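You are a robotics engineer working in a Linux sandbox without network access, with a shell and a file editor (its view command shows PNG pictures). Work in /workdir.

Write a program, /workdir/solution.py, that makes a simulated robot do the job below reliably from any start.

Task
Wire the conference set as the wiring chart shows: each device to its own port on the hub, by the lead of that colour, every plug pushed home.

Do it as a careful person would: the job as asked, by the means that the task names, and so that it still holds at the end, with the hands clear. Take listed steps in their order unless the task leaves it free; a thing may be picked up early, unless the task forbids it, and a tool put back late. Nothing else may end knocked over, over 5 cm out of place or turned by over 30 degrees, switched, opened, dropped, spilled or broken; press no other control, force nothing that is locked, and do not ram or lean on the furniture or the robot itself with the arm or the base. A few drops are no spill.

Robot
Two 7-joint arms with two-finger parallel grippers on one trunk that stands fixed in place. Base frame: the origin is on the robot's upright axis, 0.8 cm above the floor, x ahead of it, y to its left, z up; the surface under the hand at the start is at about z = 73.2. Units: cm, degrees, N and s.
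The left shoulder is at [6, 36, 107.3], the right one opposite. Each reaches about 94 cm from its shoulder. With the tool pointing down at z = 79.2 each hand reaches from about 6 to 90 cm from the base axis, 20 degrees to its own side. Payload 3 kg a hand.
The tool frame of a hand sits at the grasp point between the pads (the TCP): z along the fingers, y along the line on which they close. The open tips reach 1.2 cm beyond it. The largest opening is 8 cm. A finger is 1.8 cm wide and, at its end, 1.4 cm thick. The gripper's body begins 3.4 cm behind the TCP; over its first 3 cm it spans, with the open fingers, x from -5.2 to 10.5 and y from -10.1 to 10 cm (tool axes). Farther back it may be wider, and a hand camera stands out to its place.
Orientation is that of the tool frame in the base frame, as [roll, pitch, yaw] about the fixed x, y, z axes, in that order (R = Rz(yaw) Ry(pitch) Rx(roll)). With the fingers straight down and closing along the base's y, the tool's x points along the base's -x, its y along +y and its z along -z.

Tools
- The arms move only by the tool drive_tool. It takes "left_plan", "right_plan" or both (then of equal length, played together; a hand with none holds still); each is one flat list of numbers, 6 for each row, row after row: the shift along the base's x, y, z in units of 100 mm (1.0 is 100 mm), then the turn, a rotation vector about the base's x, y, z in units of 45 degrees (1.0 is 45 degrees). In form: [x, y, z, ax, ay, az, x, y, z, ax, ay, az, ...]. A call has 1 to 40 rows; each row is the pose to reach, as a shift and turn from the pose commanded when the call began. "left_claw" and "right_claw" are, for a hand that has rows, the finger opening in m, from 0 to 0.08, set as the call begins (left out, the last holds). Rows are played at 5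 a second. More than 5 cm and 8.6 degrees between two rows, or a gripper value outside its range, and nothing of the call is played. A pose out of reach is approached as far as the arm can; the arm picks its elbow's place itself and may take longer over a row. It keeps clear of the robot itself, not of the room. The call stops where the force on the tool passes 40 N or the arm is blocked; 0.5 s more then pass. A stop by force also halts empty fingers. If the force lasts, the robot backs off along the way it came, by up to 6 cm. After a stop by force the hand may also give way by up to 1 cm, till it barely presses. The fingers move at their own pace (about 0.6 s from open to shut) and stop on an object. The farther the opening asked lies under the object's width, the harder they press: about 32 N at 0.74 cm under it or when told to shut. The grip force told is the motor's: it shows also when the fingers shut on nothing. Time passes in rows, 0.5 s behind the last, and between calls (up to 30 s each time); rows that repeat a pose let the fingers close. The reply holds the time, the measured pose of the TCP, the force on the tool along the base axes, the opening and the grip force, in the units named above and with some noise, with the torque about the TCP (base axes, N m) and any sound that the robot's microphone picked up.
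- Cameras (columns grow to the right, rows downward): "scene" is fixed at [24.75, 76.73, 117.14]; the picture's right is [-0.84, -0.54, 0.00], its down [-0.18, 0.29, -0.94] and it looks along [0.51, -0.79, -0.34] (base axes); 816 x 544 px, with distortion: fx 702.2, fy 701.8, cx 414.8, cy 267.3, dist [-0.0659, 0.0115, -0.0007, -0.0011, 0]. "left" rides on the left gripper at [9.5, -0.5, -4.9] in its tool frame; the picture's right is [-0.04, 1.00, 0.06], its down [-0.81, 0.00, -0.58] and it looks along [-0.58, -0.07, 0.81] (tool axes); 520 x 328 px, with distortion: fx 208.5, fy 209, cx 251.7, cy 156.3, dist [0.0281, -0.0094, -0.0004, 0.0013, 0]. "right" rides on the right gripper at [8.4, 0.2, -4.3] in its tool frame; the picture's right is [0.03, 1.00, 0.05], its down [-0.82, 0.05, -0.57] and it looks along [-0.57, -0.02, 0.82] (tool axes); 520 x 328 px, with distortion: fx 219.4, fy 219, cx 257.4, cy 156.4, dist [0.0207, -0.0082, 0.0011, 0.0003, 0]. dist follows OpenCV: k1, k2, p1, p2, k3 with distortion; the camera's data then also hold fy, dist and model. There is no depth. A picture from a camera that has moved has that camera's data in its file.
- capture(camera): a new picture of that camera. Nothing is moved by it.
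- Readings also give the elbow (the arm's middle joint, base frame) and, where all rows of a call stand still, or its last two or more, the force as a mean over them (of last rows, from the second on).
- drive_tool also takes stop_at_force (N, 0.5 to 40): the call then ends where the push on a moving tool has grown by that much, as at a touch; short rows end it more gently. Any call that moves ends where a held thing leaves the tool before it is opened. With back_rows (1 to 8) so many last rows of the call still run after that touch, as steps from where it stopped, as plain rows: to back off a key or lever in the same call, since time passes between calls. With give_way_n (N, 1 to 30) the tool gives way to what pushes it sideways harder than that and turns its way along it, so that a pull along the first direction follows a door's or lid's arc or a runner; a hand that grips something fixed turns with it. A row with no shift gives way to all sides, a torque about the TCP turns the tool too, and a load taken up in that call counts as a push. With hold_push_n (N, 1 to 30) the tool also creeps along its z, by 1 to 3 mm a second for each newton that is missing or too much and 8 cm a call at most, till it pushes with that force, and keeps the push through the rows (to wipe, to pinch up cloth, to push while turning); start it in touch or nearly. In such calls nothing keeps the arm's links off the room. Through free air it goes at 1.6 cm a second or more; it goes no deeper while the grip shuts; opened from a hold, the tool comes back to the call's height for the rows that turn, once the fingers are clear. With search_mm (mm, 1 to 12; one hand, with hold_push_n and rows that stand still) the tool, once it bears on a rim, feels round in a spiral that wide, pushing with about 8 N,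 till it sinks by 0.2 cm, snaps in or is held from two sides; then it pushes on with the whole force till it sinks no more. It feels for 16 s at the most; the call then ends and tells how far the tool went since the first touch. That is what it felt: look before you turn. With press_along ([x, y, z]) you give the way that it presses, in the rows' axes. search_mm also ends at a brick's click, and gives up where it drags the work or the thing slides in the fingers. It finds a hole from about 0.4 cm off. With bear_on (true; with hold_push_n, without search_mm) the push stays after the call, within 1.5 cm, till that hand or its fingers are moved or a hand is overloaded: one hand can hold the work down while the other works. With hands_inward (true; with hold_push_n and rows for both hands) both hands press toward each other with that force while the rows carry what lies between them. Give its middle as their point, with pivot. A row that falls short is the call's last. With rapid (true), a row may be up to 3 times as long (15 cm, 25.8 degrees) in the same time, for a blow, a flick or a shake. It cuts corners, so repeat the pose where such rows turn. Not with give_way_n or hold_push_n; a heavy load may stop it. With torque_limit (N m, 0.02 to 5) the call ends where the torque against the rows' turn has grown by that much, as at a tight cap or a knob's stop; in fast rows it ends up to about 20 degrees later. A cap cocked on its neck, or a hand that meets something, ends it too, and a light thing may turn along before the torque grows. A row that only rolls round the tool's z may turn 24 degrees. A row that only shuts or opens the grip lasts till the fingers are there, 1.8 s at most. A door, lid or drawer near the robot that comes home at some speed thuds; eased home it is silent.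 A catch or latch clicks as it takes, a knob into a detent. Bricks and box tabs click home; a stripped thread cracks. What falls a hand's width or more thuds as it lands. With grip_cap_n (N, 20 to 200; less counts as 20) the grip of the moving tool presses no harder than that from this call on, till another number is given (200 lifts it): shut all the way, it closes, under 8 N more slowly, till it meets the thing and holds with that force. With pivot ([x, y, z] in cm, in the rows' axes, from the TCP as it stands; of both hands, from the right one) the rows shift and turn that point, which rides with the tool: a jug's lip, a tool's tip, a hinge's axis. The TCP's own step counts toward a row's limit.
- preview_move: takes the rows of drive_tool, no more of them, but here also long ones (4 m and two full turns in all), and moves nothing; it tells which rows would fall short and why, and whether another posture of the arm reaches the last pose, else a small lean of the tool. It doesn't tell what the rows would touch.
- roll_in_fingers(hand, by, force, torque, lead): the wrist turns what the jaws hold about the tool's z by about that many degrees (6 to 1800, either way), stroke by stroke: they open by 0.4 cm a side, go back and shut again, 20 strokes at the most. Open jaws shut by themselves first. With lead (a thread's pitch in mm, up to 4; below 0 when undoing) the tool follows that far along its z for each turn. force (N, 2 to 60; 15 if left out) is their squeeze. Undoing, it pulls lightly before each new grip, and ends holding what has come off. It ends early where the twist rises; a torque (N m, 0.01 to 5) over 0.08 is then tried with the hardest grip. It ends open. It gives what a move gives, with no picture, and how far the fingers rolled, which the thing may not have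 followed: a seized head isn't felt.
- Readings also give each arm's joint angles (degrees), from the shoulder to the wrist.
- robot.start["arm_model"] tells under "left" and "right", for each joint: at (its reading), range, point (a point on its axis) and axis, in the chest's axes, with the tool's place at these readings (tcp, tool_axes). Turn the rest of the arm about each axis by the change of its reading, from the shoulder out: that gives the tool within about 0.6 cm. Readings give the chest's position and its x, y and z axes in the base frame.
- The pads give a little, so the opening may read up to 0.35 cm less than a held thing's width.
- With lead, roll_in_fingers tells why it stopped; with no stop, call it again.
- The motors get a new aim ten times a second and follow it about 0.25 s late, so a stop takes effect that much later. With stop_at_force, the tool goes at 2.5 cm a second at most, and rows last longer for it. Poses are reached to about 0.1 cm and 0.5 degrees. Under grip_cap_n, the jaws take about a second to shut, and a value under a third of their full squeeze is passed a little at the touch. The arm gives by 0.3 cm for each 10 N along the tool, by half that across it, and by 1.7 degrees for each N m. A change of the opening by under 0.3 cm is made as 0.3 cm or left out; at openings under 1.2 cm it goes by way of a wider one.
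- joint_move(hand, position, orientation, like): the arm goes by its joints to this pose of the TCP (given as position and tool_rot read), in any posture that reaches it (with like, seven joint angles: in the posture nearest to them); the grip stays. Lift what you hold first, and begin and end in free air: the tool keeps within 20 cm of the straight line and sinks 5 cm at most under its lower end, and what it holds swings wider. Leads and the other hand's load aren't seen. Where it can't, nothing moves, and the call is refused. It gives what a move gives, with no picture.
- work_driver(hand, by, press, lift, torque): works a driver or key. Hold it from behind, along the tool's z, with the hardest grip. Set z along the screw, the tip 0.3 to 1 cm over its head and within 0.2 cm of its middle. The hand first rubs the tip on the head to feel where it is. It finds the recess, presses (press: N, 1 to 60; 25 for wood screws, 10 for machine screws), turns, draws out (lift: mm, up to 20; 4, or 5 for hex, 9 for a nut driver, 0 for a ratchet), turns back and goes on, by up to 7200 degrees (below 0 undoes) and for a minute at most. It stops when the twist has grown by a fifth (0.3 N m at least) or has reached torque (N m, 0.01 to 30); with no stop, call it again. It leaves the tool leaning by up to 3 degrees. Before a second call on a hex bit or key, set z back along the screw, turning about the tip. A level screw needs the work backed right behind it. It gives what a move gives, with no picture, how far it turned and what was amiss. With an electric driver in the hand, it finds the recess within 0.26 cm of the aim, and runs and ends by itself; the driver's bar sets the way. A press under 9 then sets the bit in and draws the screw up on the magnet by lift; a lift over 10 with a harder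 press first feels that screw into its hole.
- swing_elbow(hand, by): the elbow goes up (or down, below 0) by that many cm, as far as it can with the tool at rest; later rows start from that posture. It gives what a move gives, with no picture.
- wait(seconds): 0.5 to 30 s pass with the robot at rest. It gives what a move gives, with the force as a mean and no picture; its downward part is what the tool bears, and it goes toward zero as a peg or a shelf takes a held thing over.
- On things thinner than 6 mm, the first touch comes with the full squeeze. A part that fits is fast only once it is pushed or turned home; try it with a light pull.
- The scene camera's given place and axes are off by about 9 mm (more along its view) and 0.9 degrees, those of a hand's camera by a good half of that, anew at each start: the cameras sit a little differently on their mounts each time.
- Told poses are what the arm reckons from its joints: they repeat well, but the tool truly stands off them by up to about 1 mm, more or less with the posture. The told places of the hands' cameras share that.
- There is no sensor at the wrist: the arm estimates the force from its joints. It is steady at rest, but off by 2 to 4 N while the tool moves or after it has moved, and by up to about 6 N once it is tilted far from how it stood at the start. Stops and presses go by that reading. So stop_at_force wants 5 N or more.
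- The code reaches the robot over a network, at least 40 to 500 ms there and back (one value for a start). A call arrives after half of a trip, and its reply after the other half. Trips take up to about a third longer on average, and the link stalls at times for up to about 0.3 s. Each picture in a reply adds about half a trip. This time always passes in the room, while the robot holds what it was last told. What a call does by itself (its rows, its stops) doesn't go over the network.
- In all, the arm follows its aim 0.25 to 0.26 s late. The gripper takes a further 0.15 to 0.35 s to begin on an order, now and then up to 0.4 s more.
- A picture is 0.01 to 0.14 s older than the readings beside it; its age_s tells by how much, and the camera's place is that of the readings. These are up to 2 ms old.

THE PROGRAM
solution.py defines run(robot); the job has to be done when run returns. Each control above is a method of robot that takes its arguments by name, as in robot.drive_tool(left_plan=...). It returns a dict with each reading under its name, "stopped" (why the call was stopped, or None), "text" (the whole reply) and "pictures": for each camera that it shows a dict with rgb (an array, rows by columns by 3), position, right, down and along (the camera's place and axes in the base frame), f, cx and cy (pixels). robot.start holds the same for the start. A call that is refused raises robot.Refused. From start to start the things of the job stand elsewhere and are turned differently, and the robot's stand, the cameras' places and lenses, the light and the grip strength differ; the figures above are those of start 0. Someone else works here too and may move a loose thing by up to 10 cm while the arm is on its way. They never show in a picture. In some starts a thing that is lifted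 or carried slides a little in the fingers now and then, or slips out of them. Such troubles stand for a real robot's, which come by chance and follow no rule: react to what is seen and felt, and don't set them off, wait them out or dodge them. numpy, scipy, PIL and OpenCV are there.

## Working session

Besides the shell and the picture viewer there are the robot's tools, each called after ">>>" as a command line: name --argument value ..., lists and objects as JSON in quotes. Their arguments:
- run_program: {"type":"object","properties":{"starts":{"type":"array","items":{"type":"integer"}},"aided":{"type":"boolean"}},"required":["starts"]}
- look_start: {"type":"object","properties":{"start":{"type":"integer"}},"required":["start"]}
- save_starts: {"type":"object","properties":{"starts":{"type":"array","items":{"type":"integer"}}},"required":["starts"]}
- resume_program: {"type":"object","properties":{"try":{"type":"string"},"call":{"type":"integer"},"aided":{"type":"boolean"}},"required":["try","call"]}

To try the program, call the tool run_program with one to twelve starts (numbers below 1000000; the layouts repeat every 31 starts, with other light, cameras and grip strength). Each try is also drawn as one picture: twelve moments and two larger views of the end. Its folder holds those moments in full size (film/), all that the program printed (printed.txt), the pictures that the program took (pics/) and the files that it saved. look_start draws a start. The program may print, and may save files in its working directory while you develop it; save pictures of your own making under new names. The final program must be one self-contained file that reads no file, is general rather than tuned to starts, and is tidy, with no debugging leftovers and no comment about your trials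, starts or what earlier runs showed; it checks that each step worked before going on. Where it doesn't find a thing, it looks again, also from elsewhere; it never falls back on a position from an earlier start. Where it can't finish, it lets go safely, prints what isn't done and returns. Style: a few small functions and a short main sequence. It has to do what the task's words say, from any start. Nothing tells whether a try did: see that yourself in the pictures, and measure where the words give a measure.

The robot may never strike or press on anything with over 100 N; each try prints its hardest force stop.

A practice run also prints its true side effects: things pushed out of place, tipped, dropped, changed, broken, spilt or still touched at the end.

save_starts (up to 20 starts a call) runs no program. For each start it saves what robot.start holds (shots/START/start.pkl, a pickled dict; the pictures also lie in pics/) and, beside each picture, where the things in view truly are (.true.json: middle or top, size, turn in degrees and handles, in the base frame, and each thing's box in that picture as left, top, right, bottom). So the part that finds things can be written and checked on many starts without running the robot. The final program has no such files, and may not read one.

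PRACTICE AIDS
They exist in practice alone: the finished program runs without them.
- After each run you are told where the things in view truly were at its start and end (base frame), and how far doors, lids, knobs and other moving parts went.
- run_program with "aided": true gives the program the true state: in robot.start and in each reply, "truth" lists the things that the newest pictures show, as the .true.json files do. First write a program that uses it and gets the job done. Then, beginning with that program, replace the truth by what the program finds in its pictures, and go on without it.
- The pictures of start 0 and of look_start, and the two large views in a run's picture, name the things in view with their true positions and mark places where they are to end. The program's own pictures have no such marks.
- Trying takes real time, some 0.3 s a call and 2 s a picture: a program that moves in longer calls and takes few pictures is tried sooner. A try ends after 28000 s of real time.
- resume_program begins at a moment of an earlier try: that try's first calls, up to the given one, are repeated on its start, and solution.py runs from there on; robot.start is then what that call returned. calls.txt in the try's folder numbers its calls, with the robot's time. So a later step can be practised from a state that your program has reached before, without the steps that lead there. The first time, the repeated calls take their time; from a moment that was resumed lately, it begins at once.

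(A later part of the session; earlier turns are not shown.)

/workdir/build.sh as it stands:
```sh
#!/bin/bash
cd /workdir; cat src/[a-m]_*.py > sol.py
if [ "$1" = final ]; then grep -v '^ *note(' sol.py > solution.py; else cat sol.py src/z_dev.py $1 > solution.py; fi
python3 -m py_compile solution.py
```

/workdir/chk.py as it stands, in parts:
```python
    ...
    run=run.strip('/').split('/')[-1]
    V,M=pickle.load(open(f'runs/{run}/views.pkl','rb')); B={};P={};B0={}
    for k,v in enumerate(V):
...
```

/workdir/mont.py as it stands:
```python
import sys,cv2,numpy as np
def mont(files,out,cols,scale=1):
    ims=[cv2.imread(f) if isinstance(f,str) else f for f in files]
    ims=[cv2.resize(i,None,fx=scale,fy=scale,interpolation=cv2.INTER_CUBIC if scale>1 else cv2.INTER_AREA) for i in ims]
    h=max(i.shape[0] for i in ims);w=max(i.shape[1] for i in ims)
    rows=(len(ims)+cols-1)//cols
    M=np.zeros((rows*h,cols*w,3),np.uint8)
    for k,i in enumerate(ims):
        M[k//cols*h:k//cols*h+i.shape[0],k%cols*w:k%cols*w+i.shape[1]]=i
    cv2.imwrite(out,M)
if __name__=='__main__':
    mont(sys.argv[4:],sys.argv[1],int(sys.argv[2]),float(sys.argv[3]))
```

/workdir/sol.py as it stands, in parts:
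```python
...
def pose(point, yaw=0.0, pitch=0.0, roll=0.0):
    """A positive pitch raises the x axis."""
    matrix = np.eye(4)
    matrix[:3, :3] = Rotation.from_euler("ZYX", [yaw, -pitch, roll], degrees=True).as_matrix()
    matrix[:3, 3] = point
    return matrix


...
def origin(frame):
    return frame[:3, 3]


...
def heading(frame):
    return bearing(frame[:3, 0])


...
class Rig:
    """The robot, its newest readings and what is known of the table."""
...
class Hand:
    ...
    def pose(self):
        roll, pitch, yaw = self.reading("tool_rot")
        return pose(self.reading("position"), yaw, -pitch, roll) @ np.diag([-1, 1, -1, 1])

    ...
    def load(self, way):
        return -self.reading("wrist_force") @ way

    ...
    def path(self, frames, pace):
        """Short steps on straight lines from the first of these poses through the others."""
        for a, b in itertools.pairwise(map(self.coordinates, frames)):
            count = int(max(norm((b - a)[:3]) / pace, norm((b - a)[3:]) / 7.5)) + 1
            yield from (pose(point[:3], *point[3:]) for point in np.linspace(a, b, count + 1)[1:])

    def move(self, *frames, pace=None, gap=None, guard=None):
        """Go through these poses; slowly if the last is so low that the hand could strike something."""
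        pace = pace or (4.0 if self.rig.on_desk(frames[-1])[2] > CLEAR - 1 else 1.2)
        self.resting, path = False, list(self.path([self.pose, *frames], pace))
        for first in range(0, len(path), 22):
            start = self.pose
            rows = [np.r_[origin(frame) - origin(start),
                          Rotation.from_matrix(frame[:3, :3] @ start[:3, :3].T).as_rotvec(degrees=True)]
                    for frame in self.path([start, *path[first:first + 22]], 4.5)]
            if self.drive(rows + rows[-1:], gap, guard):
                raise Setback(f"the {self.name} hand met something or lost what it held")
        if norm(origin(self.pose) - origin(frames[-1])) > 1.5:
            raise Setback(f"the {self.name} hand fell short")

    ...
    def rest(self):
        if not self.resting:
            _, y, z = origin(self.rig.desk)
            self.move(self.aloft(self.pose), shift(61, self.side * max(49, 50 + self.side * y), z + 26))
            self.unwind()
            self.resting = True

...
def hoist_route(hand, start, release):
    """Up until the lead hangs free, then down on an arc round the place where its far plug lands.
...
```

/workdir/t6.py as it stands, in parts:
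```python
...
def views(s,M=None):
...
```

```bash
cd /workdir && grep -E "map|loose" runs/029_start71/log.txt | head -26 | cut -c1-200 | paste - - | cut -c1-220; python3 mont.py tmp/a.png 2 1.0 runs/029_start71/map0{1,2,3,7,9}.png runs/029_start71/map1{1,5,7}.png runs/029_start110/map1{6,7}.png
```

```text
 327 #38 map 1	 327 #38 loose bla [12  2] -86 bla [10 37] 91 yel [  6 -35] -86 yel [ 3 -1] 95 blu [ 14 -36] -100 blu [21 -2] 75 red [17  6] -82 red [14 41] 93
 370 #42 map 2	 370 #42 loose bla [12  2] -87 bla [10 37] 92 yel [ 3 -1] 96 yel [  6 -35] -87 blu [21 -2] 75 blu [ 14 -36] -101 red [17  6] -70 red [14 41] 65
 454 #47 map 3	 454 #47 loose bla [10 37] 91 bla [12  2] -86 yel [  6 -35] -85 yel [ 3 -1] 93 blu [ 14 -36] -101 blu [21 -2] 76 red [  8 -16] -37
 474 #52 map 4	 474 #52 loose bla [10 37] 91 bla [12  2] -86 yel [ 3 -1] 93 yel [  6 -35] -85 blu [ 14 -36] -101 blu [21 -2] 76 red [  8 -16] -37
 532 #58 map 5	 532 #58 loose bla [ 9 39] 80 yel [  6 -35] -86 yel [ 3 -1] 95 blu [ 14 -36] -100 blu [21 -2] 75 red [  8 -16] -38
 554 #63 map 6	 554 #63 loose bla [ 9 39] 80 yel [ 3 -1] 92 yel [  6 -35] -86 blu [ 14 -36] -100 blu [21 -2] 75 red [  8 -16] -38
 612 #69 map 7	 612 #69 loose yel [  6 -35] -86 yel [ 3 -1] 94 blu [ 14 -36] -99 blu [21 -2] 76 red [  8 -16] -38
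 633 #74 map 8	 633 #74 loose yel [ 3 -1] 92 yel [  6 -35] -86 blu [ 14 -36] -99 blu [21 -2] 76 red [  8 -16] -38
 678 #79 map 9	 678 #79 loose yel [  5 -35] -88 yel [ 3 -1] 94 blu [ 14 -36] -100 blu [21 -2] 75 red [  8 -16] -38
 698 #84 map 10	 698 #84 loose yel [ 3 -1] 93 yel [  5 -35] -88 blu [ 14 -36] -100 blu [21 -2] 75 red [  8 -16] -38
 782 #89 map 11	 782 #89 loose yel [12  4] -89 yel [ 9 38] 89 blu [21 -2] 75 blu [ 14 -36] -100
 804 #94 map 12	 804 #94 loose yel [12  4] -89 yel [ 9 38] 89 blu [21 -2] 75 blu [ 14 -36] -100
 868 #100 map 13	 868 #100 loose yel [ 9 29] 95 blu [ 14 -36] -100 blu [21 -2] 76
```

View /workdir/tmp/a.png

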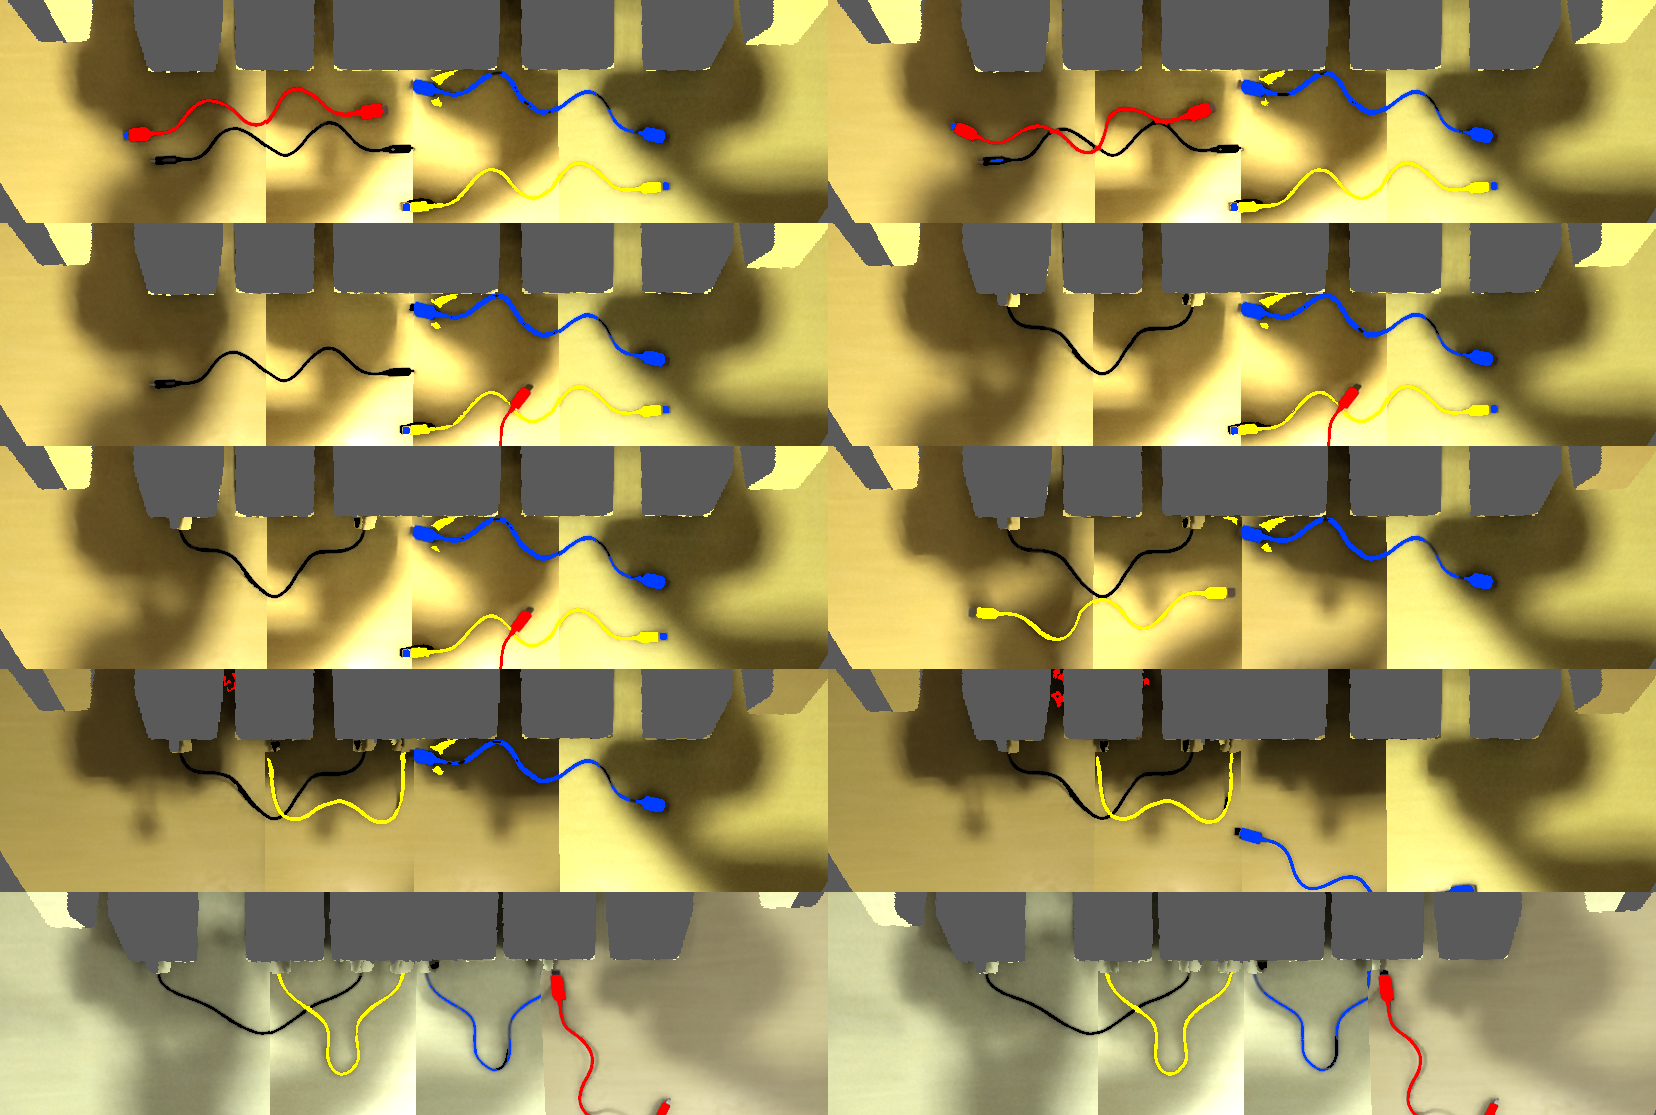

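```bash
cd /workdir && cat > c13.py <<'E'
import re,glob,pickle,numpy as np
from sol import *
C=[]
for f in sorted(glob.glob('runs/0[12][839]*/log.txt')):
    run=f.split('/')[1]
    if run[:3] not in('018','023','029'): continue
    desk=pickle.load(open(f'runs/{run}/views.pkl','rb'))[1][0][2]; L=open(f).read().split('\n')
    for i,l in enumerate(L):
        w=l.split()
        if len(w)>3 and w[2]=='hoist':
            m=[list(map(float,re.split(r'[ |]',x))) for x in re.findall(r'<(.*?)>',l)]
            nxt=[]
            for x in L[i+1:]:
                if ' map ' in x: break
                nxt.append(x)
            a,b=[desk@pose((*q[:2],1.45),q[3],14) for q in m]
            C.append((run[:3]+'_'+run[9:]+':'+w[0],w[-2],[round(float(v),1) for v in (*origin(a),heading(a))],[round(float(v),1) for v in (*origin(b),heading(b))],any('fell short' in x for x in nxt)))
print(len(C),sum(c[-1] for c in C)); open('tmp/cases.txt','w').write(repr(C))
E
python3 c13.py
cat > x9.py <<E
CASES=$(cat tmp/cases.txt)
def preview(hand,frames):
    s=hand.pose; n=len(frames); frames=[frames[k] for k in np.linspace(0,n-1,min(n,40)).round().astype(int)]
    rows=[np.r_[origin(f)-origin(s),Rotation.from_matrix(f[:3,:3]@s[:3,:3].T).as_rotvec(degrees=True)] for f in frames]
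    try: return hand.rig.robot.preview_move(**{hand.name+'_plan':(np.array(rows)/(10,10,10,45,45,45)).ravel().tolist()})['text']
    except hand.rig.robot.Refused as e: return 'REFUSED '+str(e)
def run(robot):
    rig=Rig(robot); f=open('prev.txt','w')
    for name,h,a,b,short in CASES:
        if not short: continue
        hand=rig.hands[h=='right']
        for x in rig.hands: x.rest()
        a,b=[pose(q[:3],q[3],14) for q in (a,b)]
        frames=list(hand.path([hand.pose,a],8))[::2]+[x for leg in hoist_route(hand,a,b) for x in leg]
        print(name,h,short,preview(hand,frames)[:330].replace('\n','|'))
E
./build.sh x9.py
```

```text
171 11
```

>>> run_program --starts '[63]' --aided true

```text
start 63: the program ran to its end; ended at 11 s after 13 calls; force stops 0; side effects: none; picture: runs/030_start63/film.png
truly, at the start (base frame, cm): yellow lead middle [77.9, -14.0, 75.0]; yellow plug middle [72.6, 3.0, 75.3], turned 13.0 degrees; yellow plug middle [80.6, -31.4, 75.3], turned -167.0 degrees; black lead middle [60.9, 32.2, 75.0]; black plug middle [58.1, 49.6, 75.3], turned 2.0 degrees; black plug middle [59.6, 14.7, 75.3], turned -178.0 degrees; red lead middle [70.3, 28.7, 74.9]; red plug middle [67.1, 46.0, 75.2], turned 4.0 degrees; red plug middle [69.4, 11.1, 75.2], turned -176.0 degrees; blue lead middle [64.8, -17.8, 74.9]; blue plug middle [61.7, -0.5, 75.2], turned 3.0 degrees; blue plug middle [63.6, -35.3, 75.2], turned -177.0 degrees; network box middle [82.1, 27.6, 77.8], turned -88.0 degrees; power unit middle [80.2, 41.3, 77.8], turned -82.0 degrees; speakerphone middle [85.4, -11.1, 77.7], turned -78.0 degrees; camera stand middle [88.9, -24.4, 81.9], turned -83.0 degrees
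truly, at the end (base frame, cm): yellow lead middle [77.9, -14.0, 75.0]; yellow plug middle [72.6, 3.0, 75.3], turned 13.0 degrees; yellow plug middle [80.6, -31.4, 75.3], turned -167.0 degrees; black lead middle [60.9, 32.2, 75.0]; black plug middle [58.1, 49.6, 75.3], turned 2.0 degrees; black plug middle [59.6, 14.7, 75.3], turned -178.0 degrees; red lead middle [70.3, 28.7, 74.9]; red plug middle [67.1, 46.0, 75.2], turned 4.0 degrees; red plug middle [69.4, 11.1, 75.2], turned -176.0 degrees; blue lead middle [64.8, -17.8, 74.9]; blue plug middle [61.7, -0.5, 75.2], turned 3.0 degrees; blue plug middle [63.6, -35.3, 75.2], turned -177.0 degrees; power unit middle [80.2, 41.3, 77.8], turned -82.0 degrees; camera stand middle [88.9, -24.4, 81.9], turned -83.0 degrees; network box middle [82.1, 27.6, 77.8], turned -88.0 degrees
018_39:1199 right True every row is in reach
018_41:592 right True every row is in reach
018_48:797 right True every row is in reach
023_70:1150 left True every row is in reach
023_73:591 right True right hand would fall short: row 35, 36, 37, 38, 39, 40 (row 35: joint 1 at its end (1 is at the shoulder); short by 1.1 cm and 1.0 degrees; another posture of the arm reaches the last pose)
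023_79:294 left True left hand would fall short: row 34, 35, 36, 37, 38, 39, 40 (row 34: joint 1 at its end (1 is at the shoulder); short by 0.5 cm and 0.0 degrees; another posture of the arm reaches the last pose)
023_85:755 right True every row is in reach
029_104:763 right True right hand would fall short: row 35, 36, 37, 38, 39, 40 (row 35: joint 1 at its end (1 is at the shoulder); short by 2.9 cm and 2.0 degrees; another posture of the arm reaches the last pose)
029_110:322 left True left hand would fall short: row 35, 36, 37, 38, 39, 40 (row 35: joint 1 at its end (1 is at the shoulder); short by 4.5 cm and 3.0 degrees; another posture of the arm reaches the last pose)
029_110:1352 right True right hand would fall short: row 39, 40 (row 39: joint 1 at its end (1 is at the shoulder); short by 4.2 cm and 4.0 degrees; another posture of the arm reaches the last pose)
029_76:674 right True right hand would fall short: row 35, 36, 37, 38, 39, 40 (row 35: joint 1 at its end (1 is at the shoulder); short by 3.0 cm and 2.0 degrees; another posture of the arm reaches the last pose)
```

```bash
cd /workdir && wc -l src/* && cat build.sh && cat src/a_geometry.py src/e_hands.py src/f_setup.py
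```

```text
  121 src/a_geometry.py
  118 src/b_camera.py
  102 src/c_ports.py
  188 src/d_leads.py
  181 src/e_hands.py
  113 src/f_setup.py
  242 src/g_plugs.py
   72 src/h_insert.py
  138 src/i_main.py
   67 src/z_dev.py
 1342 total
#!/bin/bash
cd /workdir; cat src/[a-m]_*.py > sol.py
if [ "$1" = final ]; then grep -v '^ *note(' sol.py > solution.py; else cat sol.py src/z_dev.py $1 > solution.py; fi
python3 -m py_compile solution.py
"""Wire the conference set: each device to its port on the hub, by the lead of that colour.

Units are cm, degrees and N. A pose is a 4 x 4 matrix in the base frame, with x ahead and z up:
  hand  at the TCP, x pointing away from its camera, the fingers along -z
  plug  in the middle of its body, x toward its metal tip
  box   at the foot of its front face, x into the box
  desk  on the table's front edge, x toward the boxes
"""
import itertools
from collections import namedtuple
from contextlib import suppress

import cv2
import numpy as np
from numpy.linalg import inv, norm
from scipy.optimize import least_squares
from scipy.spatial.transform import Rotation

# ---------------------------------------------------------------- the set

Lead = namedtuple("Lead", "label device width height tip hole")
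LEADS = {  # the wiring chart, and the size of each lead's plugs and sockets
    "black": Lead("POWER", "power", 1.2, 1.2, 1.0, (0.64, 0.64)),
    "yellow": Lead("NETWORK", "network", 1.5, 1.3, 1.3, (1.3, 0.9)),
    "blue": Lead("SPEAKER", "speaker", 1.7, 1.1, 0.9, (1.3, 0.55)),
    "red": Lead("CAMERA", "camera", 1.7, 1.1, 0.9, (1.3, 0.55)),
}
Box = namedtuple("Box", "width height shade ports")
BOXES = {  # shade: brightness of the case against a socket's plate; ports: offset to the left
    "hub": Box(23, 6.6, 0.3, {"black": 8.1, "yellow": 2.7, "blue": -2.7, "red": -8.1}),
    "network": Box(10, 6.2, 0.7, {"yellow": 0}),
    "power": Box(9, 6.2, 1.15, {"black": 0}),
    "speaker": Box(12, 6.0, 0.45, {"blue": 0}),
    "camera": Box(9, 6.0, 0.3, {"red": 0}),
}
BOX_DEPTH = 11.0
RAIL = 36.5  # from the table's front edge, at the most
PORT_HEIGHT = 3.4
PLATE = (2.55, 1.95)
BODY = 3.0  # length of a plug's body
SPAN = 35.0  # between the plugs of a lead that is being dragged

SIDES = {"left": 1, "right": -1}
UP = np.array([0.0, 0.0, 1.0])


class Setback(Exception):
    """A step did not work as planned."""


def own_side(colour):
    """1 if this lead belongs on the left of the hub, -1 if on the right."""
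    return np.sign(BOXES["hub"].ports[colour])


# ---------------------------------------------------------------- geometry

def pose(point, yaw=0.0, pitch=0.0, roll=0.0):
    """A positive pitch raises the x axis."""
    matrix = np.eye(4)
    matrix[:3, :3] = Rotation.from_euler("ZYX", [yaw, -pitch, roll], degrees=True).as_matrix()
    matrix[:3, 3] = point
    return matrix


def shift(x=0.0, y=0.0, z=0.0):
    matrix = np.eye(4)
    matrix[:3, 3] = x, y, z
    return matrix


def raised(frame, by):
    return shift(z=by) @ frame


def pitched(frame, by):
    return frame @ pose((0, 0, 0), 0, by)


def origin(frame):
    return frame[:3, 3]


def place(frame, points):
    return np.asarray(points) @ frame[:3, :3].T + frame[:3, 3]


def within(points, frame, xs, ys, zs=(-np.inf, np.inf)):
    local, (low, high) = place(inv(frame), points), np.transpose([xs, ys, zs])
    return ((local > low) & (local < high)).all(-1)


def bearing(vector):
    return np.degrees(np.arctan2(vector[1], vector[0]))


def heading(frame):
    return bearing(frame[:3, 0])


def angles(frame):
    return Rotation.from_matrix(frame[:3, :3]).as_euler("ZYX", degrees=True) * (1, -1, 1)


def lattice(xs, ys, zs):
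    """All points with these coordinates; axes of a single value are dropped."""
    return np.stack(np.meshgrid(xs, ys, zs, indexing="ij"), -1).astype(float).squeeze()


def corners(xs, ys, zs):
    return lattice(xs, ys, zs).reshape(-1, 3)


def steps(low, high, step):
    return np.arange(low, high + step / 2, step)


def disc(radius):
    return cv2.getStructuringElement(cv2.MORPH_ELLIPSE, (2 * round(radius) + 1,) * 2)



# ---------------------------------------------------------------- hands

LEAN = 14.0  # of the fingers toward a plug's tip: it lengthens the reach and keeps the hand off the boxes
CLEAR = 18.0  # at this height over the table a hand passes over everything
STIFFNESS = 65.0  # of an arm across the fingers, N/cm


class Rig:
    """The robot, its newest readings and what is known of the table."""

    def __init__(self, robot):
        self.robot, self.reply = robot, robot.start
        self.hands = [Hand(self, name) for name in SIDES]
        self.desk, self.boxes, self.survey = shift(52, 10, 74), {}, None
        self.plugged, self.doubted, self.misgrips, self.patience = {}, set(), [], 16

    def hand_for(self, *frames):
        """The hand that reaches all these poses more easily, if any does."""
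        hand = max(self.hands, key=lambda hand: min(map(hand.spare_reach, frames)))
        return hand if min(map(hand.spare_reach, frames)) > 0 else None

    def on_desk(self, frame):
        return place(inv(self.desk), origin(frame))

    def seat(self, colour, name):
        """The pose of a plug that is home in this box."""
        return self.boxes[name] @ shift(-BODY / 2, BOXES[name].ports[colour], PORT_HEIGHT)

    def solids(self):
        """Boxes and seated plugs, each as a frame with its extent in x, y and z."""
        found = [(self.seat(*port), (-2.6, 1.6), (-1, 1), (-0.7, 0.7)) for port in self.plugged]
        for name, frame in self.boxes.items():
            half = BOXES[name].width / 2 + 0.2
            found.append((frame, (-0.2, BOX_DEPTH), (-half, half), (0, BOXES[name].height + 0.2)))
            if name == "camera":
                found.append((frame, (3.3, 9), (-4, 4), (0, 15)))
        return found

    def has_room(self, frame, gap):
        """Whether a hand with a plug can come down to this pose without touching a box or a seated plug."""
        fingers = [corners((-1.2, 0, 1.2), np.array([0.5, 1, -0.5, -1]) * (gap / 2 + thick), z)
                   for thick, z in ((1.8, (-0.5, 0.5)), (2.7, (1.5, 2.5)))]
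        body = corners((-2.3, 0, 2.3), np.linspace(-10.6, 10.6, 15), (3.4, 6))
        front = np.r_[corners(5.4, (-3, 0, 3), (5, 8)), corners(2.7, (-0.8, 0.8), -1.5)]
        camera = corners((-12.5, -10.5, -8.5), (-2.5, 0, 2.5), (3.3, 4.6, 6))
        points = place(frame, np.concatenate([*fingers, body, front, camera]))
        return not any(within(points, *solid).any() for solid in self.solids())


class Hand:
    def __init__(self, rig, name):
        self.rig, self.name, self.side = rig, name, SIDES[name]
        self.resting, self.snapped, self.taken_at = False, False, None
        self.shoulder = np.array([6, 36 * self.side, 107.3])
        self.mount = self.told_mount = inv(self.pose) @ told_pose(rig.reply["pictures"][name])

    def reading(self, key):
        return np.array(self.rig.reply[f"{self.name}_{key}"])

    @property
    def pose(self):
        roll, pitch, yaw = self.reading("tool_rot")
        return pose(self.reading("position"), yaw, -pitch, roll) @ np.diag([-1, 1, -1, 1])

    @property
    def gap(self):
        return float(self.reading("finger_gap"))

    def coordinates(self, frame):
        """x, y, z, yaw, pitch and roll, with the yaw wound to the range of the wrist."""
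        (yaw, pitch, roll), middle = angles(frame), self.easy_yaw(frame)
        return np.r_[origin(frame), middle + (yaw - middle + 180) % 360 - 180, pitch, roll]

    def easy_yaw(self, frame):
        return bearing(origin(frame) - self.shoulder) - 48 * self.side

    def spare_reach(self, frame):
        """How far the arm is from its limits at this pose; below zero it is out of reach."""
        arm = origin(frame) + 20.7 * frame[:3, 2] - self.shoulder
        along = arm @ frame[:3, 2]
        twist = abs(self.coordinates(frame)[3] - self.easy_yaw(frame))
        return min(71.3 - np.hypot(along, np.sqrt(arm @ arm - along ** 2) - 8.8), (165 - twist) / 8)

    def look(self):
        picture = self.rig.robot.capture(camera=self.name)["pictures"][self.name]
        return View(picture, told_pose(picture) @ inv(self.told_mount), self.mount, self.gap)

    def drive(self, rows, gap=None, guard=None, **orders):
        """Play rows of shifts and turns; tells whether a force or an obstacle stopped them."""
        orders[f"{self.name}_plan"] = (np.array(rows) / (10, 10, 10, 45, 45, 45)).ravel().tolist()
        if gap is not None:
            orders[f"{self.name}_claw"] = gap / 100
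        if guard is not None:
            orders["stop_at_force"] = float(guard)
        try:
            self.rig.reply = self.rig.robot.drive_tool(**orders)
        except self.rig.robot.Refused as refusal:
            raise Setback(f"a move was refused: {refusal}") from None
        self.snapped |= any(line.startswith("heard") and "snap" in line for line in self.rig.reply["text"].split("\n"))
        return self.rig.reply["stopped"] is not None

    def set_gap(self, gap):
        self.drive(np.zeros((2, 6)), gap)

    def nudge(self, vector, pace, guard=None):
        """Shift the aim, whatever the hand is pressing on; `pace` is the length of a row."""
        shares = np.linspace(0, 1, int(norm(vector) / pace) + 2)[1:]
        return self.drive(np.outer(shares, np.r_[vector, 0, 0, 0]), guard=guard)

    def load(self, way):
        return -self.reading("wrist_force") @ way

    def press(self, way, limit, travel):
        """Push on in short steps, yielding to side loads, until a snap, this load or this travel."""
        start = origin(self.pose)
        for _ in range(60):
            load = self.load(way)
            if self.snapped or load > limit or (origin(self.pose) - start) @ way > travel:
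                return True
            aside = (self.reading("wrist_force") + load * way) * (load > 7)
            onward = np.clip(limit - load, 8, 24) * way * (norm(aside) < 13)
            if self.nudge((onward + 0.6 * aside) / STIFFNESS, 0.09):
                break
        return False

    def unload(self, way):
        for _ in range(2):
            self.nudge(-max(0, self.load(way)) / STIFFNESS * way, 0.2)

    def path(self, frames, pace):
        """Short steps on straight lines from the first of these poses through the others."""
        for a, b in itertools.pairwise(map(self.coordinates, frames)):
            count = int(max(norm((b - a)[:3]) / pace, norm((b - a)[3:]) / 7.5)) + 1
            yield from (pose(point[:3], *point[3:]) for point in np.linspace(a, b, count + 1)[1:])

    def move(self, *frames, pace=None, gap=None, guard=None):
        """Go through these poses; slowly if the last is so low that the hand could strike something."""
        pace = pace or (4.0 if self.rig.on_desk(frames[-1])[2] > CLEAR - 1 else 1.2)
        self.resting, path = False, list(self.path([self.pose, *frames], pace))
        for first in range(0, len(path), 22):
            start = self.pose
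            rows = [np.r_[origin(frame) - origin(start),
                          Rotation.from_matrix(frame[:3, :3] @ start[:3, :3].T).as_rotvec(degrees=True)]
                    for frame in self.path([start, *path[first:first + 22]], 4.5)]
            if self.drive(rows + rows[-1:], gap, guard):
                raise Setback(f"the {self.name} hand met something or lost what it held")
        if norm(origin(self.pose) - origin(frames[-1])) > 1.5:
            raise Setback(f"the {self.name} hand fell short")

    def aloft(self, frame):
        return raised(frame, max(0, CLEAR - self.rig.on_desk(frame)[2]))

    def is_wound(self):
        return not -75 < self.reading("joint angles")[2] < 125

    def unwind(self):
        """Bring a shoulder that has turned far round back to its easy posture; needs free air."""
        if self.is_wound():
            note("unwind", self.name, self.reading("joint angles").round())
            with suppress(self.rig.robot.Refused):
                self.rig.reply = self.rig.robot.joint_move(
                    hand=self.name, like=[-20, 10, 20] + self.reading("joint angles")[3:].tolist(),
                    position=self.reading("position").tolist(), orientation=self.reading("tool_rot").tolist())
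            note("unwound", self.reading("joint angles").round(), self.rig.reply["stopped"])

    def travel(self, frame, gap=None):
        """Send the other hand aside and go to this pose over the top of everything."""
        for hand in self.rig.hands:
            if hand is not self or self.is_wound():
                hand.rest()
        self.move(self.aloft(self.pose), self.aloft(frame), gap=gap)
        if self.rig.on_desk(frame)[2] < CLEAR:
            self.move(frame)

    def rest(self):
        if not self.resting:
            _, y, z = origin(self.rig.desk)
            self.move(self.aloft(self.pose), shift(61, self.side * max(49, 50 + self.side * y), z + 26))
            self.unwind()
            self.resting = True

# ---------------------------------------------------------------- getting to know the table

def calibrate(hand):
    """Look about from several poses and fit the camera's mount; returns the corrected views."""
    stations = [shift(0, 8 + 18 * hand.side) @ pose(point, *angles) for point, angles in (
        ((58, 8, 93), (-35, 5, 0)), ((60, 8, 93), (0, 0, -25)), ((62, 0, 93), (0, -22, 0)),
        ((60, -8, 93), (0, 0, 25)), ((58, -8, 93), (35, 5, 0)), ((60, 0, 91), (0, 28, 0)),
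        ((56, 0, 85), (0, 5, 0)))]
    hand.travel(stations[0], gap=3)
    views = []
    for station in stations:
        hand.move(station)
        views.append(hand.look())
    hand.mount = fit_mount(views)
    return [View(view.picture, view.hand, hand.mount, view.gap) for view in views]


def locate_box(rig, name, along, doubt):
    """Find the box that stands about `along` to the left of the desk's middle."""
    for aside in (0, 5, -5, 10, -10):
        stations = [rig.desk @ pose((x, along + aside + y, z), 0, LEAN) for x, y, z in ((10, 2, 10), (12.5, -2, 8))]
        hand, views = rig.hand_for(*stations), []
        if hand is None:
            continue
        hand.travel(stations[0], gap=8)
        for station in stations:
            hand.move(station)
            views.append(hand.look())
        guess = rig.desk @ shift(22, along + aside)
        guess, score = search_box(views, name, guess, (-7, 5), (-doubt, doubt), 0.5, 32)
        frame, match = refine_box(views, name, guess, [colour for colour in BOXES[name].ports
                                                       if (colour, name) not in rig.plugged])
        note("box", name, frame, score, match)
        if score > 0.5 and match > 0.88:
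            rig.boxes[name] = frame
            return
    raise Setback(f"the {name} box was not found")


def locate_everything(rig):
    left, right = (calibrate(hand) for hand in rig.hands)
    desk = find_desk(left[1:4] + right[1:4], rig.desk)
    hub, _ = search_box([left[0], left[6], right[4], right[6]], "hub", desk @ shift(22), (-7, 5), (-32, 32), 2, 16)
    desk = find_desk(left[1:4] + right[1:4], desk @ shift(0, *place(inv(desk), origin(hub))[1:]))
    rig.desk = desk
    locate_box(rig, "hub", 0, 14)
    rig.desk = desk @ shift(0, *place(inv(desk), origin(rig.boxes["hub"]))[1:])
    for name, along in (("speaker", -20), ("camera", -34), ("power", 34), ("network", 20)):
        locate_box(rig, name, along, 7)
    rig.desk[2, 3] = np.median([origin(frame)[2] for frame in rig.boxes.values()])


def back_box(rig, name):
    """Slide a box against the rail behind it, so that it stands firm when a plug is pushed in."""
    x, y, _ = rig.on_desk(rig.boxes[name] @ shift(2))
    gap, ahead = min(8, BOXES[name].width - 4.5), rig.desk[:3, 0]
    askew = (gap / 2 + 1.5) * abs(rig.boxes[name][:3, 1] @ ahead)
    start = rig.desk @ pose((x - 4.6 - askew, y, 4.4), 0, 27)
    hand = max(rig.hands, key=lambda hand: hand.spare_reach(start))
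    hand.travel(start, gap=gap)
    hand.snapped = False
    for _ in range(3):
        if hand.press(ahead, 26 if name == "hub" else 17, RAIL - BOX_DEPTH - rig.on_desk(hand.pose)[0]):
            break
    note("push", name, rig.on_desk(hand.pose)[0] + 1.25, hand.reading("wrist_force"))
    felt = rig.on_desk(hand.pose)[0] + 1.32
    hand.nudge(-2 * ahead, 1)
    locate_box(rig, name, y, 4)
    seen = inv(rig.desk) @ rig.boxes[name]
    if abs(seen[1, 0]) * BOXES[name].width < 0.63 and abs(origin(seen)[0] - felt) < 0.6:
        rig.boxes[name] = rig.desk @ shift(felt, *origin(seen)[1:])  # square to the rail; touch beats sight


def look_down(rig, places):
    views = []
    for x, y in places if rig.hands[1].resting else places[::-1]:
        for station in (rig.desk @ pose((x - back, y, 22), 0, back - 10) for back in (0, 5, 10)):
            if hand := rig.hand_for(station):
                hand.travel(station, gap=8)
                views.append(hand.look())
                break
    return views


def is_seated(rig, views, colour, name):
    seat = rig.seat(colour, name)
    near = sorted(views, key=lambda view: norm(origin(view.camera) - origin(seat)))[:2]
    fits = [fit_plug(view, colour, seat, (0.5, 0.3, 0.05, 3, 1, 1), 0.5) for view in near]
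    note("seated", colour, name, *[v for plug, match in fits for v in (origin(inv(seat) @ plug)[:2], match)])
    return max(match for _, match in fits) > 0.5


def survey(rig):
    """Map the leads, unless none was touched since; looks from more places if a plug is missing."""
    def due(colour):
        return 2 - sum(colour in port for port in rig.plugged)

    views = []
    for places in () if rig.survey else ([(10, 33), (10, 11), (10, -11), (10, -33)],
                                         [(22, 50), (3, 22), (3, 0), (3, -22), (22, -50)]):
        views += look_down(rig, places)
        rig.survey = Survey(views, rig.desk, rig.solids())
        plugs = {colour: rig.survey.plugs(colour) for colour in LEADS}
        for (colour, name), home in list(rig.plugged.items()):
            if (len(plugs[colour]) > due(colour) or not home) and not is_seated(rig, views, colour, name):
                del rig.plugged[colour, name]
        rig.survey.loose = {colour: plugs[colour][:due(colour)] for colour in LEADS}
        note("loose", *[f"{c[:3]} {rig.on_desk(p)[:2].round().astype(int)} {heading(inv(rig.desk) @ p):.0f}" for c in plugs for p in plugs[c]])
        if all(len(plugs[colour]) >= due(colour) for colour in LEADS):
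            break
    return rig.survey
```

```bash
cd /workdir && cat src/g_plugs.py
```

```text
# ---------------------------------------------------------------- taking and moving leads

CABLE_GRIP, FIRM_GRIP, HIGH_GRIP = 1.3, 1.45, 1.95  # heights of the TCP over the table
LIFT = 5.0
LANE = 10.5  # from the table's edge: here a low hand can turn without meeting a box

Grip = namedtuple("Grip", "height frame gap plug")


def plug_grip(rig, colour, plug, height=FIRM_GRIP, lean=LEAN):
    frame = pose((*place(plug, (-0.2, 0, 0))[:2], origin(rig.desk)[2] + height), heading(plug), lean)
    return Grip(height, frame, LEADS[colour].width + 1.1, plug)


def body_grips(rig, colour, plug):
    """The grip on the plug's body if there is room for it; a high one if a cable lies alongside."""
    chart, half = survey(rig), LEADS[colour].width / 2
    others = chart.others(colour, plug)
    own = chart.masks[colour] & ~within(chart.points, plug, (-2, 2), (-half - 0.5, half + 0.5))
    on_top = within(chart.points, plug, (-1.2, 1.2), (0.2 - half, half - 0.2)) & others
    beside = within(chart.points, plug, (-1.2, 1.3), (-half - 2, half + 2)) & (others | own)
    grip = plug_grip(rig, colour, plug, FIRM_GRIP if area(beside) < 0.25 else HIGH_GRIP)
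    return [grip] if area(on_top) < 0.2 and rig.has_room(grip.frame, grip.gap) else []


def cable_grips(rig, colour, plug):
    """Ways to pinch the plug's cable, the nearest to the plug first."""
    chart = survey(rig)
    cable = chart.points[chart.masks[colour]]
    others = chart.points[chart.others(colour, plug) | within(chart.points, plug, (-1.9, 3), (-1, 1))]
    for spot in rig.misgrips:
        cable = cable[norm(cable - spot, axis=1) > 1.5]
    for port in rig.plugged:
        cable = cable[(norm(cable - origin(rig.seat(*port)), axis=1) > 10) | (colour not in port)]
    for point in sorted(cable[::7], key=lambda point: norm(point - place(plug, (-3, 0, 0)))):
        piece = cable[norm(cable - point, axis=1) < 1.3]
        _, spread, axes = np.linalg.svd(piece - piece.mean(0), full_matrices=False)
        if len(piece) < 20 or spread[1] > 0.35 * spread[0] or norm(piece.mean(0) - origin(plug)) < 3.8:
            continue
        spot = (*piece.mean(0)[:2], origin(rig.desk)[2] + CABLE_GRIP)
        along = (bearing(axes[0]) + 90) % 180 - 90
        for skew, yaw in itertools.product((0, 15, -15, 30, -30, 45, -45), (along, along + 180)):
            frame, gap = pose(spot, yaw + skew, 8), 1.5 + 2.4 * np.tan(np.radians(abs(skew)))
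            crowded = within(others, frame, (-1.1, 1.4), (-gap / 2 - 1.6, gap / 2 + 1.6)).sum() > 3
            if not crowded and abs(heading(frame)) < 125 and rig.has_room(frame, gap):
                yield Grip(CABLE_GRIP, frame, gap, frame @ inv(pose(spot, yaw, 8)) @ plug)


def close_look(rig, hand, colour, grip):
    """The grip, corrected by a look from just above it; the hand leans less at a plug that lies nose down."""
    view = hand.look()
    flat, steep = (fit_plug(view, colour, lying(rig.desk, colour, grip.plug, -dip), ON_TABLE, 0.5) for dip in (8, 30))
    plug, match = steep if steep[1] > flat[1] + 0.15 else flat
    note("hover", colour, plug, match, hand.name, grip.height)
    if match < 0.4:
        raise Setback(f"the {colour} plug is no longer where it was")
    _, pitch, roll = angles(plug)
    pitch = min(-1.5, pitch + 6)  # its shadow makes a plug seem to dip
    lean = min(max(6, angles(grip.frame)[1] + pitch + 1.5), 27 + pitch)
    return plug_grip(rig, colour, lying(rig.desk, colour, plug, pitch, roll), grip.height, lean)


def take(rig, hand, colour, grip):
    """Grip a plug or its cable and lift it; returns the plug's pose in the hand.

    A cable is barely lifted, since a plug that dangles from it turns over.
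    """
    rig.survey, lead, on_cable = None, LEADS[colour], grip.height == CABLE_GRIP
    rig.misgrips.append(origin(grip.frame))
    hand.travel(pose(origin(grip.frame) + 6.5 * UP, heading(grip.frame), 8), gap=grip.gap)
    if not on_cable:
        grip = close_look(rig, hand, colour, grip)
    hand.move(raised(grip.frame, 4))
    hand.move(raised(grip.frame, 0.6), pace=0.5, guard=10)
    hand.nudge(-(1.1 if on_cable else 0.6) * UP, 0.1, guard=6)
    hand.set_gap(0)
    hand.taken_at = raised(grip.frame, origin(hand.pose)[2] - origin(grip.frame)[2])
    note("grip", hand.gap, inv(rig.desk) @ hand.pose, hand.reading("wrist_force"))
    on_edge = lead.height - 0.2 < hand.gap < min(lead.height + 0.15, lead.width - 0.16)
    if not on_edge and not -0.3 < hand.gap - (0.45 if on_cable else lead.width) < (0.12 if on_cable else 0.25):
        raise Setback(f"the {colour} lead was not gripped as planned")
    rig.misgrips.clear()
    hand.move(raised(grip.frame, 1.5 if on_cable else LIFT))
    if on_edge and lead.height < lead.width:
        tip_over(rig, hand)
        raise Setback(f"the {colour} plug lay on its edge")
    _, pitch, roll = angles(grip.plug)
    cornerwise = np.clip(14 * (hand.gap - lead.width), 0, 2)
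    return inv(hand.taken_at) @ lying(rig.desk, colour, grip.plug, pitch, cornerwise * roll)


def in_lane(rig, frame):
    return shift(*rig.desk[:3, 0] * min(0, LANE - rig.on_desk(frame)[0])) @ frame


def tip_over(rig, hand):
    hand.move(in_lane(rig, hand.pose), raised(in_lane(rig, hand.pose), 0.5) @ pose((0, 0, 0), 0, -LEAN, 48))
    let_go(hand)


def carry(rig, hand, goal):
    """Bring what the hand holds to this pose, by way of the lane if a box is in between."""
    start = in_lane(rig, hand.pose)
    for route in ([goal], [start, goal], [start, in_lane(rig, goal), goal]):
        if all(rig.has_room(frame, 4) for frame in hand.path([hand.pose, *route], 1)):
            break
    hand.move(*route)


def let_go(hand):
    hand.set_gap(min(8, hand.gap + 1.2))
    hand.taken_at = None
    hand.move(raised(hand.pose, 3))
    hand.move(hand.aloft(hand.pose))


def lay_down(rig, hand, frame):
    carry(rig, hand, raised(frame, np.clip(origin(hand.pose)[2] - origin(frame)[2], 1.5, LIFT)))
    hand.nudge(origin(frame) + 0.25 * UP - origin(hand.pose), 0.4, guard=8)
    let_go(hand)


def clutter(room, spot, margin):
    """How far other leads reach into the margin round a plug that lies at this pose on the desk."""
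    footprint = np.r_[corners((-1, 1), steps(-3, 3, 1.5), 0), corners((-4, -2.5, 2.5), 0, 0)]
    return np.maximum(0, 1 - look_up(room, place(spot, footprint)) / margin).sum()


def free_spots(rig, colour, plug):
    """Poses nearby in which the plug would lie clear of the other leads, the best first."""
    chart, local = survey(rig), inv(rig.desk) @ plug
    room, options = distances(chart.others(colour, plug)), []
    ends = [rig.seat(*port) for port in rig.plugged if colour in port]
    ends += [other for other in chart.loose[colour] if other is not plug]
    for point in corners(steps(5.5, 16, 1.5), origin(local)[1] + steps(-15, 15, 1.5), origin(local)[2]):
        way = norm(point - origin(local))
        stretch = sum(norm(point - rig.on_desk(end)) - (SPAN - 3) for end in ends)
        for turn in (0, 25, -25, 50, -50, 80, -80, 120, -120)[int(way < 2.5):] if stretch < 3 else ():
            spot = pose(point, heading(local) + turn)
            brink = max(0, 8.5 + abs(turn) / 15 - point[0])  # a plug that was turned springs back
            cost = 0.1 * (way + abs(stretch)) + 0.5 * brink + 0.015 * (abs(turn) + max(90, abs(heading(spot))))
            options.append((cost + clutter(room, spot, 2.2), spot))
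    return [rig.desk @ spot for _, spot in sorted(options, key=lambda option: option[0])]


def fetch(rig, colour, plug, takers):
    """Move a plug, by its body or else its cable, to where one of these hands can grip it firmly."""
    spots, grips = free_spots(rig, colour, plug), itertools.chain(body_grips(rig, colour, plug), cable_grips(rig, colour, plug))
    for grip in itertools.islice((grip for grip in grips if rig.hand_for(grip.frame)), 6):
        for spot in spots:
            release, later = spot @ inv(grip.plug) @ grip.frame, plug_grip(rig, colour, spot).frame
            hand = rig.hand_for(grip.frame, release)
            if (hand and any(taker.spare_reach(later) > 6 for taker in takers)
                    and rig.has_room(release, 3) and rig.has_room(shift(1.5) @ later, 4)):
                note("fetch", colour, inv(rig.desk) @ plug, "to", inv(rig.desk) @ spot, hand.name, grip.height, origin(inv(grip.frame) @ grip.plug)[:2].round())
                take(rig, hand, colour, grip)
                lay_down(rig, hand, release)
                return
    raise Setback(f"the {colour} lead cannot be taken where it lies")


def haul_in(rig, colour):
    """Lift a cable that hangs over the table's edge and land its plug on the table."""
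    edge, side = GRID[:5][patches(survey(rig).masks[colour], 2.5)[:5]], own_side(colour)
    for grip in cable_grips(rig, colour, rig.desk @ pose(edge[0] - (3, 0, 0), 180)) if len(edge) else ():
        top, release = (rig.desk @ pose((x, BOXES["hub"].ports[colour] + side * y, z), -75 * side, 8)
                        for x, y, z in ((13.5, 8, 21), (12, 3, 2)))
        if hand := rig.hand_for(grip.frame, top, release):
            note("haul", colour, inv(rig.desk) @ grip.frame, hand.name)
            take(rig, hand, colour, grip)
            hand.move(top, pace=1)
            lay_down(rig, hand, release)
            return
    raise Setback(f"no loose {colour} plug is in sight")


def berths(rig, colour, cost):
    """Poses for a plug with its lead stretched out behind it that beat the present one, the best first."""
    plugs = survey(rig).loose[colour]
    room, options = distances(survey(rig).others(colour, *plugs)), []

    def total(head, tail):
        slack = max(0, SPAN - 6 - norm(origin(head - tail)))
        return cost(origin(head), origin(tail)) + clutter(room, head, 2.2) + 0.5 * (clutter(room, tail, 4) + slack)

    present = min((total(*ends) for ends in itertools.permutations(inv(rig.desk) @ plugs, 2)), default=np.inf)
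    for x, y, yaw in corners(steps(5, 13, 2), steps(-52, 52, 2), np.r_[steps(-110, -70, 10), steps(70, 110, 10)]):
        head = pose((x, y, LEADS[colour].height / 2), yaw)
        tail = head @ pose((-SPAN, 0, 0), 180)
        if 6.9 < origin(tail)[0] < 18 and abs(origin(tail)[1]) < 52:
            options.append((total(head, tail), head))
    return [rig.desk @ head for value, head in sorted(options, key=lambda option: option[0]) if value < present - 1]


def hoist_route(hand, start, release):
    """Up until the lead hangs free, then down on an arc round the place where its far plug lands.

    As far as the wrist allows, the plug is held nose up, so that the cable takes no kink behind it.
    """
    def on_arc(angle):
        return pose(origin(release), heading(release)) @ pose(
            ((SPAN + 2) * (np.cos(angle) - 1), 0, (SPAN + 2) * np.sin(angle)), 0, LEAN)

    def nose_up(frame):
        across = np.sin(np.radians(heading(frame) - bearing(origin(frame) - hand.shoulder)))
        return pitched(frame, 45 * across ** 2 * np.clip((origin(frame) - origin(start))[2] / 28 - 0.2, 0, 1))

    top = raised(on_arc(1.55), 8.5)
    halfway = pose((*(origin(start) + origin(top))[:2] / 2, origin(top)[2] - 5), heading(start), LEAN)
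    arc = [on_arc(angle) for angle in np.linspace(1.55, 0.14, 7)]
    legs = [raised(start, LIFT), raised(start, 14), halfway, top], [top, *arc[:3]], arc[2:]
    return [map(nose_up, hand.path(frames, 1.7)) for frames in legs]


def hoist(rig, colour, cost):
    """Lift a loose lead by one plug and lay it out where the cost is less; False if there is no such place."""
    plugs = survey(rig).loose[colour]
    if not plugs:
        raise Setback(f"no {colour} plug is in sight")
    holds = [(hand, grip) for plug in plugs for grip in body_grips(rig, colour, plug)
             for hand in rig.hands if hand.spare_reach(grip.frame) > 0]
    if not holds:
        fetch(rig, colour, min(plugs, key=lambda plug: rig.on_desk(plug)[0]), rig.hands)
        return True
    for spot in berths(rig, colour, cost):
        for hand, grip in sorted(holds, key=lambda hold: (hold[1].height, -hold[1].plug[:3, 0] @ spot[:3, 0])):
            release = spot @ inv(grip.plug) @ grip.frame
            in_place = norm(origin(spot - grip.plug)) < 2.5 and abs(heading(inv(spot) @ grip.plug)) < 6
            if in_place or hand.spare_reach(release) < 0.3 or not rig.has_room(release, 3):
                continue
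            if all(hand.spare_reach(frame) > 0 for leg in hoist_route(hand, grip.frame, release)[::-1] for frame in leg):
                note("hoist", colour, inv(rig.desk) @ grip.plug, "to", inv(rig.desk) @ spot, hand.name, grip.height)
                take(rig, hand, colour, grip)
                for leg in hoist_route(hand, grip.frame, release):
                    if rig.on_desk(hand.pose)[2] > 20:
                        hand.unwind()
                    hand.move(*leg)
                lay_down(rig, hand, release)
                return True
    return False
```

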